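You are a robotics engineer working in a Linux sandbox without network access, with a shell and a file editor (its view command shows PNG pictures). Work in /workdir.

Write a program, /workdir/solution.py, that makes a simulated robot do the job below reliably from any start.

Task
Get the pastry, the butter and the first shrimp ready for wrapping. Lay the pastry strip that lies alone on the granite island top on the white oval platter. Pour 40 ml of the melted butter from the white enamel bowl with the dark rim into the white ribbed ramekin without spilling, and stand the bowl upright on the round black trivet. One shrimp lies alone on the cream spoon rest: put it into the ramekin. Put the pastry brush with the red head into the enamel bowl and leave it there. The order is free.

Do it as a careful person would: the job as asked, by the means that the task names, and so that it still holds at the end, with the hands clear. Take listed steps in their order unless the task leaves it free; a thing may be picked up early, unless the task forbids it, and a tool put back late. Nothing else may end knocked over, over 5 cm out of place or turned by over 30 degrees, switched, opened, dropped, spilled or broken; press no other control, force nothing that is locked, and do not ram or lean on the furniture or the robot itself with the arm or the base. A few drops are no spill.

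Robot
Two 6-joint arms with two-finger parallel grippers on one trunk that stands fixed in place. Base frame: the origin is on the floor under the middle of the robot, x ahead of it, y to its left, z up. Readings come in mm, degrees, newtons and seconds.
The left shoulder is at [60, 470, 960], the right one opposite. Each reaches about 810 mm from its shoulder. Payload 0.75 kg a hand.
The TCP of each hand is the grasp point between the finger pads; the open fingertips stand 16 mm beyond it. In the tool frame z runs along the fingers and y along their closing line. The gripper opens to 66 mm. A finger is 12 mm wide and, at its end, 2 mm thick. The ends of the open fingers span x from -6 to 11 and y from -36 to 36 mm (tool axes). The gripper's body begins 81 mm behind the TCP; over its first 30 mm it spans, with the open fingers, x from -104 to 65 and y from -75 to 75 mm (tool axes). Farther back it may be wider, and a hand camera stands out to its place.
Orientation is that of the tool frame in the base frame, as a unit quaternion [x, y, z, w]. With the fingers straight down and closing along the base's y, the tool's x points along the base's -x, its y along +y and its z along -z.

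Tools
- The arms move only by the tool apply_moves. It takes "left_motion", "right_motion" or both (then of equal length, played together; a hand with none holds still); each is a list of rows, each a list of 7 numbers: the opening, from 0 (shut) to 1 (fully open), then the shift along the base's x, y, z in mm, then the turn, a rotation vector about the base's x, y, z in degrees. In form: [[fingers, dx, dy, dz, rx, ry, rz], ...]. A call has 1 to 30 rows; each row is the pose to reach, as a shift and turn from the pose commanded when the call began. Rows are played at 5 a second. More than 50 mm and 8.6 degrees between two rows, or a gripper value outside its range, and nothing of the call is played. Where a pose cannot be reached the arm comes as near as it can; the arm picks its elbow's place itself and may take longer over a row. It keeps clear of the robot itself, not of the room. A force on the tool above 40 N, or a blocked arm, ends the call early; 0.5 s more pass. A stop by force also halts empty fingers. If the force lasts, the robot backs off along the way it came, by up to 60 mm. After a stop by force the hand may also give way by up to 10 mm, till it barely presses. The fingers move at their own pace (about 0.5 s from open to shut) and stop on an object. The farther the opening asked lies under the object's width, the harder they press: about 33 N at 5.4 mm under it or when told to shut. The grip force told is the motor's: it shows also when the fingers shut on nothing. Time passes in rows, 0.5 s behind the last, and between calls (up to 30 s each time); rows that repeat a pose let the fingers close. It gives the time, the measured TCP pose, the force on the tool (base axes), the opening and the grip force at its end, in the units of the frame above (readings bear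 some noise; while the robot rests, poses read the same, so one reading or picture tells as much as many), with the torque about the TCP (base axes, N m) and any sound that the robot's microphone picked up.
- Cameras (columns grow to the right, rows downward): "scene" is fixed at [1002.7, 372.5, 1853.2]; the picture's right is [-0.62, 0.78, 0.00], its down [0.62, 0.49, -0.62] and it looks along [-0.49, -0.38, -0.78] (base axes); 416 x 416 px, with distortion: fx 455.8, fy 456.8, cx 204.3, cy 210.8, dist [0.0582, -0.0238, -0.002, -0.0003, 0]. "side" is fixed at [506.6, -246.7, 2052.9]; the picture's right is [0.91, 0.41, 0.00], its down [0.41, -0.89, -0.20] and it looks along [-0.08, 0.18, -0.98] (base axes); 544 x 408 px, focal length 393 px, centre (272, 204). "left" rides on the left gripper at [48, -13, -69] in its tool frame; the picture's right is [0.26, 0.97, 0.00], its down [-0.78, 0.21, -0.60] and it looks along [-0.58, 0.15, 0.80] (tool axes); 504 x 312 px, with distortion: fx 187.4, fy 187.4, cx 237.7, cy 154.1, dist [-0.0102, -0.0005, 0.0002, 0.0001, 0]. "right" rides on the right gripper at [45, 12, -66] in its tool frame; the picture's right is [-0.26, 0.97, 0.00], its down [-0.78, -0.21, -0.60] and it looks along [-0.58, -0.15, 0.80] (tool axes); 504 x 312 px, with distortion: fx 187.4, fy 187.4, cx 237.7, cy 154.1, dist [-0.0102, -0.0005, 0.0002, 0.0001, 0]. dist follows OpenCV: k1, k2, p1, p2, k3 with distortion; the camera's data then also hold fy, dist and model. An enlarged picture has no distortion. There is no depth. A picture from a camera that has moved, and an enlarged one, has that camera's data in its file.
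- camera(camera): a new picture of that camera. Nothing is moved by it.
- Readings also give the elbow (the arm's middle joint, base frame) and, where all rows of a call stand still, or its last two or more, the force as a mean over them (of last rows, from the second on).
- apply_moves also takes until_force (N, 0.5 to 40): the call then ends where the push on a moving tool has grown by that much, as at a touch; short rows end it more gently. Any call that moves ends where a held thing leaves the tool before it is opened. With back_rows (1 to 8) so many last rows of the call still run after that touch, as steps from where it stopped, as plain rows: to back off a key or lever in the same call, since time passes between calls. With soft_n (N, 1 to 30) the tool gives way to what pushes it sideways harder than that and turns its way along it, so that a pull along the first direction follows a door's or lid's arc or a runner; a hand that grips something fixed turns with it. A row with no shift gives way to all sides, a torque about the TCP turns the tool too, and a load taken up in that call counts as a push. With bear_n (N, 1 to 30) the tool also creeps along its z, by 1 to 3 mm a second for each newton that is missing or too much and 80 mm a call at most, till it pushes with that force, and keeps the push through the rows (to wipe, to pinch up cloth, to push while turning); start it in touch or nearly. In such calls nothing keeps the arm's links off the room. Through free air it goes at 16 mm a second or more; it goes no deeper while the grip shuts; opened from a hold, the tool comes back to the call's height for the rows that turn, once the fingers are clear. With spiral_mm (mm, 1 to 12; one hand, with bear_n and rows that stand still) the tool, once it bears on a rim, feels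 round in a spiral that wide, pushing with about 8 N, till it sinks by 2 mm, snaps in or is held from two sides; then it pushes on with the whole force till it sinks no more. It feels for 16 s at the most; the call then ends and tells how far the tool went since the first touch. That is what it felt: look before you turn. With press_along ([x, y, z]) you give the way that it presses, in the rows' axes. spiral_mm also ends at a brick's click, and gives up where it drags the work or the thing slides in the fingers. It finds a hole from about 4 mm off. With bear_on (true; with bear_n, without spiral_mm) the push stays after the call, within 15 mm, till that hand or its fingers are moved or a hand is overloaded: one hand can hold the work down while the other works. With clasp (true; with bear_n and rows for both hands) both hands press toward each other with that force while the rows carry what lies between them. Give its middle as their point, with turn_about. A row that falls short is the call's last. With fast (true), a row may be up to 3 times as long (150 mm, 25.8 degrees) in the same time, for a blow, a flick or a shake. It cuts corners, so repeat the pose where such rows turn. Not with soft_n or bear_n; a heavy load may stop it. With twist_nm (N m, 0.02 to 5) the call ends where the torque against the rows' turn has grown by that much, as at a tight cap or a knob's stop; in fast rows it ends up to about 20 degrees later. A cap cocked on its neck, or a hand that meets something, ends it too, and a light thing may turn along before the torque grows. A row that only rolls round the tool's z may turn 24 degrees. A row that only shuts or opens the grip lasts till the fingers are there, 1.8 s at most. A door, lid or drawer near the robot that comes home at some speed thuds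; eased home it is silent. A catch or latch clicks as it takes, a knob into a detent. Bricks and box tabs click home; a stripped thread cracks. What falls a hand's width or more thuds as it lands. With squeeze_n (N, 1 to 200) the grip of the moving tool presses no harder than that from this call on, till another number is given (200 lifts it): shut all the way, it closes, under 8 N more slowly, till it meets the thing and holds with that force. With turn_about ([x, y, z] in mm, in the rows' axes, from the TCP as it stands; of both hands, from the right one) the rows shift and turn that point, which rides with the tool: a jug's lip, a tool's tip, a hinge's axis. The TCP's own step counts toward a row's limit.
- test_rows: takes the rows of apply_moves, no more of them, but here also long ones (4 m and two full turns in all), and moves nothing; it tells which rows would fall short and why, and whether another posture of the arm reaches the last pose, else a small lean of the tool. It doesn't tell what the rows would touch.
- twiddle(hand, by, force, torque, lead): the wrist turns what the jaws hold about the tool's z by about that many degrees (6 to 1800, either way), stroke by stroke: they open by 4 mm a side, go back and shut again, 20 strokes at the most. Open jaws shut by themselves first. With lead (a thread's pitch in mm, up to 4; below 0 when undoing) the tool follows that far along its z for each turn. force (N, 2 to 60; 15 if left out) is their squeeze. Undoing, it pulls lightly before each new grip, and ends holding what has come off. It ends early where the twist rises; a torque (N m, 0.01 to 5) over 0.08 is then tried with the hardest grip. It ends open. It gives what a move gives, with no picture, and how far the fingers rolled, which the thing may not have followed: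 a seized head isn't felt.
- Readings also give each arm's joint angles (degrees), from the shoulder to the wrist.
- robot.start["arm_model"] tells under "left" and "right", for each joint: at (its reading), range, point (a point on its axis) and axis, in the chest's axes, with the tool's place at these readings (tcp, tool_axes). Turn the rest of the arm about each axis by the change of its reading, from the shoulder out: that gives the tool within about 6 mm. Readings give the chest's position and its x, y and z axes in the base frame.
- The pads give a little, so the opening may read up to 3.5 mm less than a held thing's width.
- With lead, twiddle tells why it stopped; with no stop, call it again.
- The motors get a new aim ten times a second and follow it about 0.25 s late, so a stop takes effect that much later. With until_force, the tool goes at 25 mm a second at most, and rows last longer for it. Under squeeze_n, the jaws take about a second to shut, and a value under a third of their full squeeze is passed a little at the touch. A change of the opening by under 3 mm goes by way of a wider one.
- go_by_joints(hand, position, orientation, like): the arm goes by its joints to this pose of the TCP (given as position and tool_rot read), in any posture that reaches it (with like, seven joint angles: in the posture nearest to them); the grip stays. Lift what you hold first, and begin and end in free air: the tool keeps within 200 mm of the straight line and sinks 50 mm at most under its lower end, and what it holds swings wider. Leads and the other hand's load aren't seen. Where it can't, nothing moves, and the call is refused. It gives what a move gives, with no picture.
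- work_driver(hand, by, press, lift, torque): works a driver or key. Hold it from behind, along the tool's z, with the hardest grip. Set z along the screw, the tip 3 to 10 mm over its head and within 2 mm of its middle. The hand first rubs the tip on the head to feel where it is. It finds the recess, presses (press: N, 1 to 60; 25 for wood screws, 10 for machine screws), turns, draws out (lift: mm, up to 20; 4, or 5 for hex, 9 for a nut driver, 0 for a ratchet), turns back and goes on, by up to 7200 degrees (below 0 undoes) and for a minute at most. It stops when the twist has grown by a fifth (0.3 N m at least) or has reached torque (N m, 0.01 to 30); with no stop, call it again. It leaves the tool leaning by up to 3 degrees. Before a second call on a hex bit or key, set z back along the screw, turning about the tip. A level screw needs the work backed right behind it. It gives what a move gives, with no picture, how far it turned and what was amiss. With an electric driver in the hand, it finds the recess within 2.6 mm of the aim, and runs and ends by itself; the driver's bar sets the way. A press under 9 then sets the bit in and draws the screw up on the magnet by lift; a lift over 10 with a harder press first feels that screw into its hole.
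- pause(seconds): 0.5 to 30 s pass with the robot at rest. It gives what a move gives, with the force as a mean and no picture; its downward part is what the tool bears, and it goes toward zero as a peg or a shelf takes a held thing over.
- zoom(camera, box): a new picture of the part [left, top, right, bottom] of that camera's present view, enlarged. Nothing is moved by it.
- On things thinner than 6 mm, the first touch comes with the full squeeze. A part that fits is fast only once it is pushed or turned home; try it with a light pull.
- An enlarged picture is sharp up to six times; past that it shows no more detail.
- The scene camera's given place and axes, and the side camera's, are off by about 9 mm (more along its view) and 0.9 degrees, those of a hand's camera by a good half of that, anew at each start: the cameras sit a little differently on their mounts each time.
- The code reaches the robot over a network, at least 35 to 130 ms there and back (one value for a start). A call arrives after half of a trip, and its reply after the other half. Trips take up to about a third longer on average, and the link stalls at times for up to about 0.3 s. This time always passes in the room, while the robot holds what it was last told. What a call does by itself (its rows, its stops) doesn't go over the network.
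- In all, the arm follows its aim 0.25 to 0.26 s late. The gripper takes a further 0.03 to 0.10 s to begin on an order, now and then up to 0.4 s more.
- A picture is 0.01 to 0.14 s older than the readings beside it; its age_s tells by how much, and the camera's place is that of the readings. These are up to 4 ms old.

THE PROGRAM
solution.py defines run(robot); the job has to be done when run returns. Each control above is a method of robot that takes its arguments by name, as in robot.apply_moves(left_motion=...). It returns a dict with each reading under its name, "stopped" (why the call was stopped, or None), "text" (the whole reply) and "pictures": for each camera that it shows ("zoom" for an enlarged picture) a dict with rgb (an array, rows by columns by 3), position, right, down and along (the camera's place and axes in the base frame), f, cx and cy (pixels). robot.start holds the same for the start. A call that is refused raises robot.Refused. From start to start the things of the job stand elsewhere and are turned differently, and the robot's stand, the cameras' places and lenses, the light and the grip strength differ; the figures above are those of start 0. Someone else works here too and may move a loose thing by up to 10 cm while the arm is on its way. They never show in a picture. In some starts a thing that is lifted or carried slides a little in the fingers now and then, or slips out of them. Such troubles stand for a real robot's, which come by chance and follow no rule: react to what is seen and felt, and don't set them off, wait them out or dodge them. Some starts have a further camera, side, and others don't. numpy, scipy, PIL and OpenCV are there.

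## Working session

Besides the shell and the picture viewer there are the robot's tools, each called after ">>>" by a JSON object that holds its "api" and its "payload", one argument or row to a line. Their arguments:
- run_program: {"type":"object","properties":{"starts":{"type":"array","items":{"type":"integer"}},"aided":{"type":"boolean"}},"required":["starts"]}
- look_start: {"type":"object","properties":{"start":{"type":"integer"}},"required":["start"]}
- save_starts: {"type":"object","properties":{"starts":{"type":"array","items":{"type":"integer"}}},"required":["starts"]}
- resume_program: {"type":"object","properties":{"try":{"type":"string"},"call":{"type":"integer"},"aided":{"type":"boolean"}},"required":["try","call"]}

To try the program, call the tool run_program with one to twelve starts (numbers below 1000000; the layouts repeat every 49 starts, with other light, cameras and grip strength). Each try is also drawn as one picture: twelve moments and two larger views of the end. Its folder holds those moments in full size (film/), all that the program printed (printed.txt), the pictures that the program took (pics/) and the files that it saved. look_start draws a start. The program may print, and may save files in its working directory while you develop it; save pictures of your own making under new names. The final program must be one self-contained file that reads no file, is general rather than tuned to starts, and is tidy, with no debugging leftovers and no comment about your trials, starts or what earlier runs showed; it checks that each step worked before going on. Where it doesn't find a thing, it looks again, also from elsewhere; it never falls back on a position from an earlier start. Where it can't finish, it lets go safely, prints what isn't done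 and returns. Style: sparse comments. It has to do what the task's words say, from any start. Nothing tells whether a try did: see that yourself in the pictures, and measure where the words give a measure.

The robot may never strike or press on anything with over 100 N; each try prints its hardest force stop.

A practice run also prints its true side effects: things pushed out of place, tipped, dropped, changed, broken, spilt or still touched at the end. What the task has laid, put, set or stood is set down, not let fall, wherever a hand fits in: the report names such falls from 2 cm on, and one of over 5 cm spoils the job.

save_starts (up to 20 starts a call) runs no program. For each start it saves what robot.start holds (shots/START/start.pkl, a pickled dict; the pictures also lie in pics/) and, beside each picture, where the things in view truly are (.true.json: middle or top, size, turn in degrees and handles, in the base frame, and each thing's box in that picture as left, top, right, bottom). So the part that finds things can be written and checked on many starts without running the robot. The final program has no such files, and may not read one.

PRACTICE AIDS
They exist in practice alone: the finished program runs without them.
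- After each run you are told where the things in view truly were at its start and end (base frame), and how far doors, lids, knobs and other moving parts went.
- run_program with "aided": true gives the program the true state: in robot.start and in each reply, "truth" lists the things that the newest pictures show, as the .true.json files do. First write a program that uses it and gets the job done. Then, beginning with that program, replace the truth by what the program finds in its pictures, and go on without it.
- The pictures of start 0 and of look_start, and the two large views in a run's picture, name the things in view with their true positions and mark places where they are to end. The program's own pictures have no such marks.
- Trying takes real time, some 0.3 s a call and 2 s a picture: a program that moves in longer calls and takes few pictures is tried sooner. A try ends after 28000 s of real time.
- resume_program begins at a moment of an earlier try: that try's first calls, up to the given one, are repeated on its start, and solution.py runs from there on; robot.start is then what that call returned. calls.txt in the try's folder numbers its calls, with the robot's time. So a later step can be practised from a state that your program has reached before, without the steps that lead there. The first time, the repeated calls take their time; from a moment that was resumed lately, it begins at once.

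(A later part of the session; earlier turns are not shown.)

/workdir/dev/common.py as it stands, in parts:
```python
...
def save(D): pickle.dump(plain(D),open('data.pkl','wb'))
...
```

View /tmp/butter.png

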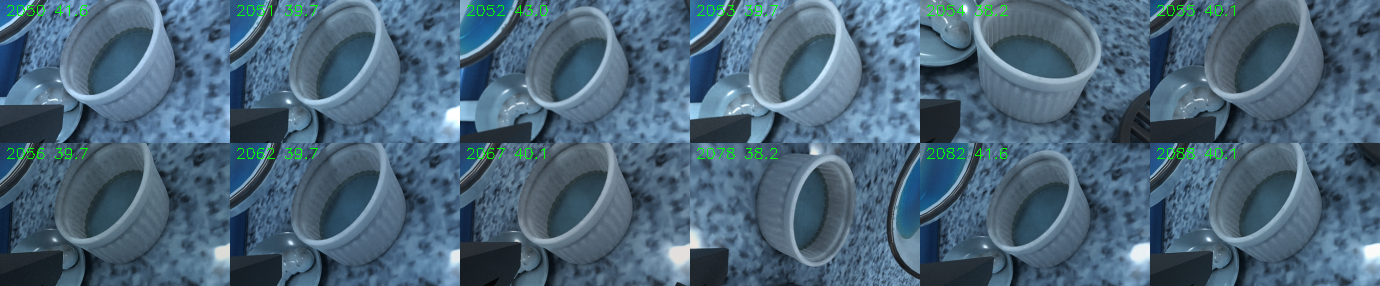

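View /workdir/runs/042_start2078/film.png

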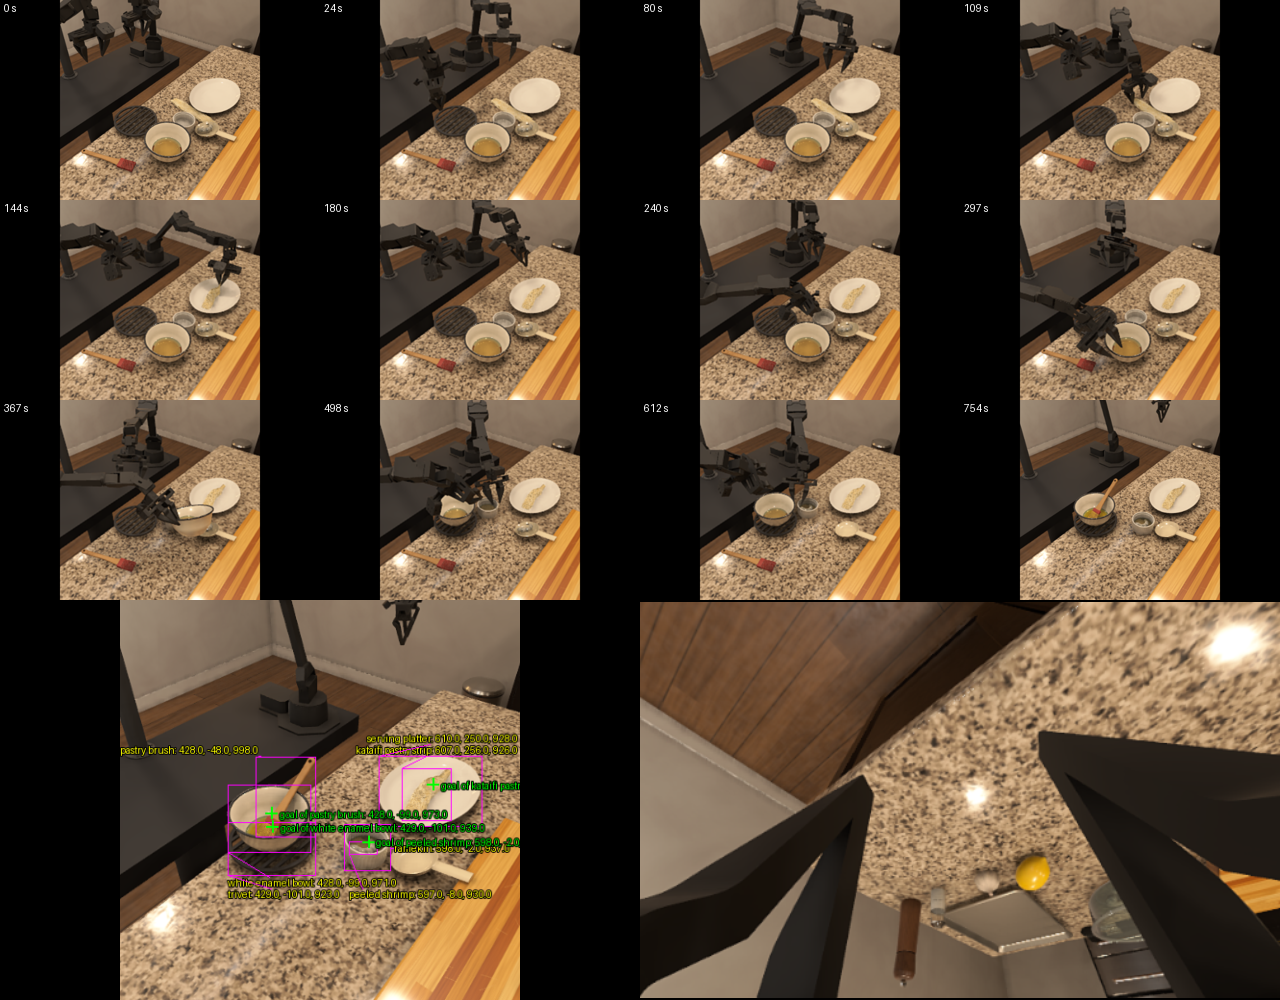

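```bash
cd /workdir; python3 - <<'E'
from PIL import Image, ImageDraw
import glob
ds=sorted(glob.glob('runs/042_*')); W=Image.new('RGB',(4*480,3*420))
for i,d in enumerate(ds):
    im=Image.open(sorted(glob.glob(d+'/film/11_*'))[0]).convert('RGB'); w,h=im.size
    im=im.crop((int(.08*w),int(.2*h),int(.98*w),int(.99*h))).resize((480,420),Image.LANCZOS); ImageDraw.Draw(im).text((4,4),d[-4:],fill=(0,255,0)); W.paste(im,(i%4*480,i//4*420))
W.save('/tmp/ends.png')
E
grep -h -i "stop\|slip" runs/042_*/calls.txt | cut -c1-200 | sed 's/^[0-9]* [0-9.]* s//' | sort | uniq -c | sort -rn | head; grep -c -i "stop" runs/042_*/calls.txt; grep -n "#" solution.py | grep -v -- "# -----" | cut -c1-170 | head -50; grep -n "open(\|print(" solution.py
```

```text
runs/042_start2050/calls.txt:0
runs/042_start2051/calls.txt:0
runs/042_start2052/calls.txt:0
runs/042_start2053/calls.txt:0
runs/042_start2054/calls.txt:0
runs/042_start2055/calls.txt:0
runs/042_start2056/calls.txt:0
runs/042_start2062/calls.txt:0
runs/042_start2067/calls.txt:0
runs/042_start2078/calls.txt:0
runs/042_start2082/calls.txt:0
runs/042_start2088/calls.txt:0
17:TOP = 914.0  # height of the island top
18:MIDDLE = np.array([500.0, -70.0, TOP])  # of the part of it that the arms reach
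516:SLIPS = {"bowl": [8, 4, 8, 4, 12, 4], "brush": [6, 1, 6, 0.5, 8, 1]}  # between the fingers
679:SHRIMP_MIDDLE = np.array([-8.0, 6, 0])  # of the smallest circle round it
792:CARRY_HEIGHT = TOP + 61  # of a carried thing's lowest point
793:SLACK = np.array([0.09, 0.13, 0.13, 0.25, 0.2, 0.3])  # a joint does not turn back for less
794:STRETCHED = 50.0  # with the elbow straighter than this, the joints' friction can read as a blow
795:TOUCH = 0.4  # the shoulder trails its aim by more only when the hand rests on something
797:# least and most: the opening with the thing held; stages: openings to close to in turn, till the fingers press
808:        self.places = {}  # the poses of the things that stand on the top
809:        self.lost = {}  # where things have left the hand
929:        self.load, self.held = None, None  # the name of what it holds, and its pose in the tool frame
1096:        margin = 55 if self.load == "brush" else 24  # the brush's length magnifies every error
1149:HOVER = 5.0  # flat things are planned with the fingertips this far over the ground, which is then felt for
1254:# the pastry strip
1257:DRAPE_LEAD = np.array([170.0, 115, 70, 40, 18, 0])[:, None]  # of the pinch, toward where the free end is to lie
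1290:# the bowl
1354:# the shrimp and the ramekin
1356:RAMEKIN_LIFT, RAMEKIN_PLAY = 12.0, 40.0  # how high it is carried, and how far from its place it may be left
1401:    ahead = (FINGERTIPS[2] * np.sin(np.radians(slant)) - depth * np.tan(np.radians(slant))) / 2  # the pads' middle
1446:# the brush
1473:TALLER = {"trivet": THINGS[:4], "brush": THINGS[:5], "shrimp": THINGS[:2]}  # what may hide a flat thing
1474:SURE = {"trivet": 0.45, "rest": 0.55, "shrimp": 0.55}  # the least support that is believed, where it is not 0.6
1483:        self.strip = None  # the points that the pastry covers while it lies on the top
1484:        self.stone = {}  # the granite's tints in each camera
1485:        self.stowed = set()  # the things that lie in a vessel
1678:LATE_TILT = 53.0  # by this tilt of the bowl some butter should have arrived
1685:        self.volume = 0.0  # of the butter in the ramekin, as last measured
1686:        self.tilt = 0.0  # the farthest that the bowl has been tipped
1687:        self.home = None  # where the ramekin stood before it was moved aside
1688:        self.stand = None  # where the bowl was seen to stand on the trivet
1690:        self.upset = False  # whether something has failed since the last look round
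1692:    # taking and putting
1752:    # the pastry
1788:            arm.set_fingers(0)  # one finger wipes the pastry off the other
1791:    # the butter
1868:    # the shrimp
1916:    # the brush
1938:    # trying again and giving up
1963:            except (Failed, ValueError) as failure:  # a fit to a useless picture can raise ValueError
1989:            print("Not done: the whole job (the top cannot be surveyed).")
1994:                print(f"Not done: {step} ({trouble}).")
1997:            print("Not done: the bowl has not stayed on the middle of the trivet.")
```

View /tmp/ends.png

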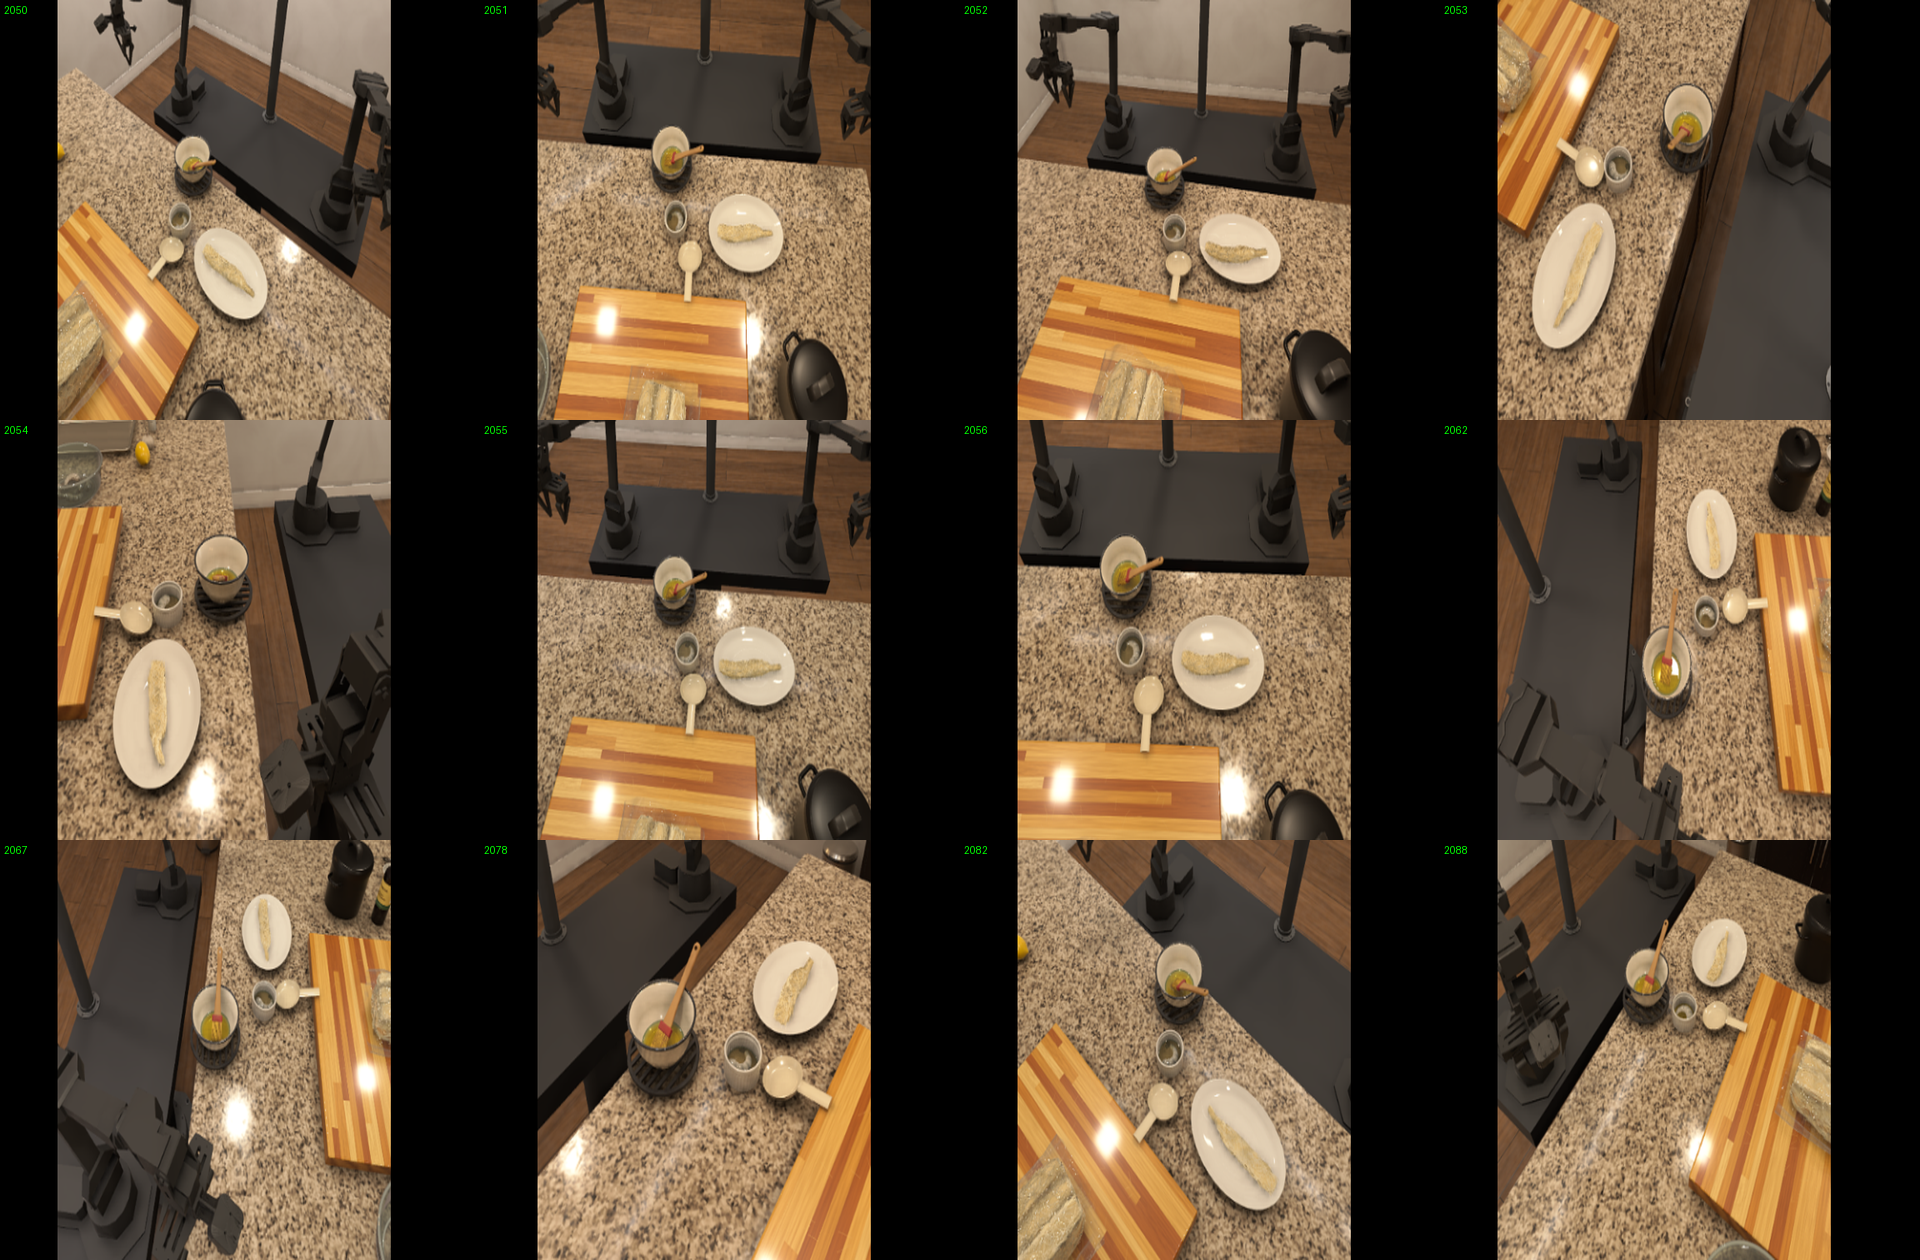

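```bash
cd /workdir; echo "saved starts without side:"; for d in shots/*/; do [ -f $d/pics/000_side.png ] || echo -n "$d "; done; echo; ls shots | wc -l; echo "runs without side:"; for d in runs/*/; do [ -d $d/pics ] && { [ -f $d/pics/000_side.png ] || echo -n "$d "; }; done; echo; ls runs | wc -l
```

```text
saved starts without side:

61
runs without side:
runs/020_start1012/ runs/021_start1/ runs/022_start1/ runs/023_start1012/ runs/024_start1/ runs/025_start1012/ runs/027_start1012/ runs/032_start1/ runs/033_start1012/ runs/034_start1012/ runs/038_start216/ 
189
```

```bash
cd /workdir; ls dev | tr '\n' ' '; grep -l -i "noside\|no_side\|pop('side'\|!= *'side'" dev/*.py runs/*/solution.py 2>/dev/null | head -20; for d in runs/020_start1012 runs/038_start216; do ls $d/pics | head -4; head -2 $d/calls.txt; done; grep -n "fixed" solution.py | cut -c1-160
```

```text
a1.py a10.py a11.py a12.py a13.py a14.py a15.py a16.py a17.py a18.py a19.py a2.py a20.py a21.py a22.py a23.py a24.py a25.py a26.py a27.py a28.py a29.py a3.py a30.py a31.py a32.py a33.py a34.py a35.py a36.py a37.py a38.py a39.py a4.py a40.py a41.py a42.py a43.py a44.py a5.py a6.py a7.py a8.py a9.py b1.py b10.py b11.py b12.py b13.py b14.py b15.py b16.py b17.py b18.py b19.py b2.py b20.py b3.py b4.py b5.py b6.py b7.py b8.py b9.py base.py carve.py carve2.py common.py dev.txt dry.py ds.py e1.py e2.py e3.py e30.py ed.py fake.py jumps.py lib.py log.py noside.py p1.py p10.py p2.py p3.py p4.py p5.py p6.py p7.py p8.py p9.py rep.py replay.py t1.py t10.py t11.py t12.py t13.py t14.py t15.py t16.py t17.py t18.py t19.py t2.py t20.py t21.py t22.py t23.py t3.py t4.py t5.py t6.py t7.py t8.py t9.py truthworld.py v0.py v1.py v10.py v2.py v3.py v4.py v5.py v6.py v7.py v8.py v9.py x1.py x2.py x3.py x4.py x5.py x6.py x7.py x8.py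 x9.py y0.py dev/a23.py
dev/a41.py
dev/noside.py
runs/035_start1017/solution.py
runs/035_start1019/solution.py
runs/035_start1020/solution.py
runs/035_start1021/solution.py
runs/035_start1022/solution.py
runs/035_start1023/solution.py
runs/035_start1024/solution.py
runs/035_start1025/solution.py
runs/035_start1026/solution.py
runs/035_start1027/solution.py
runs/035_start1028/solution.py
runs/035_start980/solution.py
128_left.json
128_left.png
131_left.json
131_left.png
1 1.1 s go_by_joints
2 3.2 s go_by_joints
298_zoom.json
298_zoom.png
319_zoom.json
319_zoom.png
1 2.3 s go_by_joints
2 4.5 s go_by_joints
467:    def __init__(self, fixed):
468:        self.mount = {name: np.zeros(6) for name in (*fixed, *HANDS)}
479:    def fit(self, fixed, shots):
480:        """Fits them to the fixed cameras' tiles and the hands' shots; gives how many shots of each hand were of use."""
481:        groups = sorted(fixed.values(), key=lambda tiles: -unit(tiles[0].eye - MIDDLE)[2]) + [[shot] for shot in shots]
483:        spread = np.concatenate([[7, 7, 7, .6, .6, .6]] * len(fixed) + [[4, 4, 4, .35, .35, .35]] * 2
500:            for k, tiles in enumerate(groups[:len(fixed)]):
811:        self.fixed = [name for name in self.first if name not in HANDS]
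812:        self.calibration = Calibration(self.fixed)
911:        """Enlarged pictures of a fixed camera that together cover the arms' part of the top."""
1491:        fixed, shots = {name: rig.tiles(name) for name in rig.fixed}, []
1494:            if min(rig.calibration.fit(fixed, shots).values()) >= 5:
1500:            views = fixed.get(name) or [shot for shot in shots if shot.name == name]
1503:        for name in rig.fixed:
1510:        return [tile for name in self.rig.fixed for tile in self.rig.tiles(name)] + [self.rig.snap(h) for h in HANDS]
```

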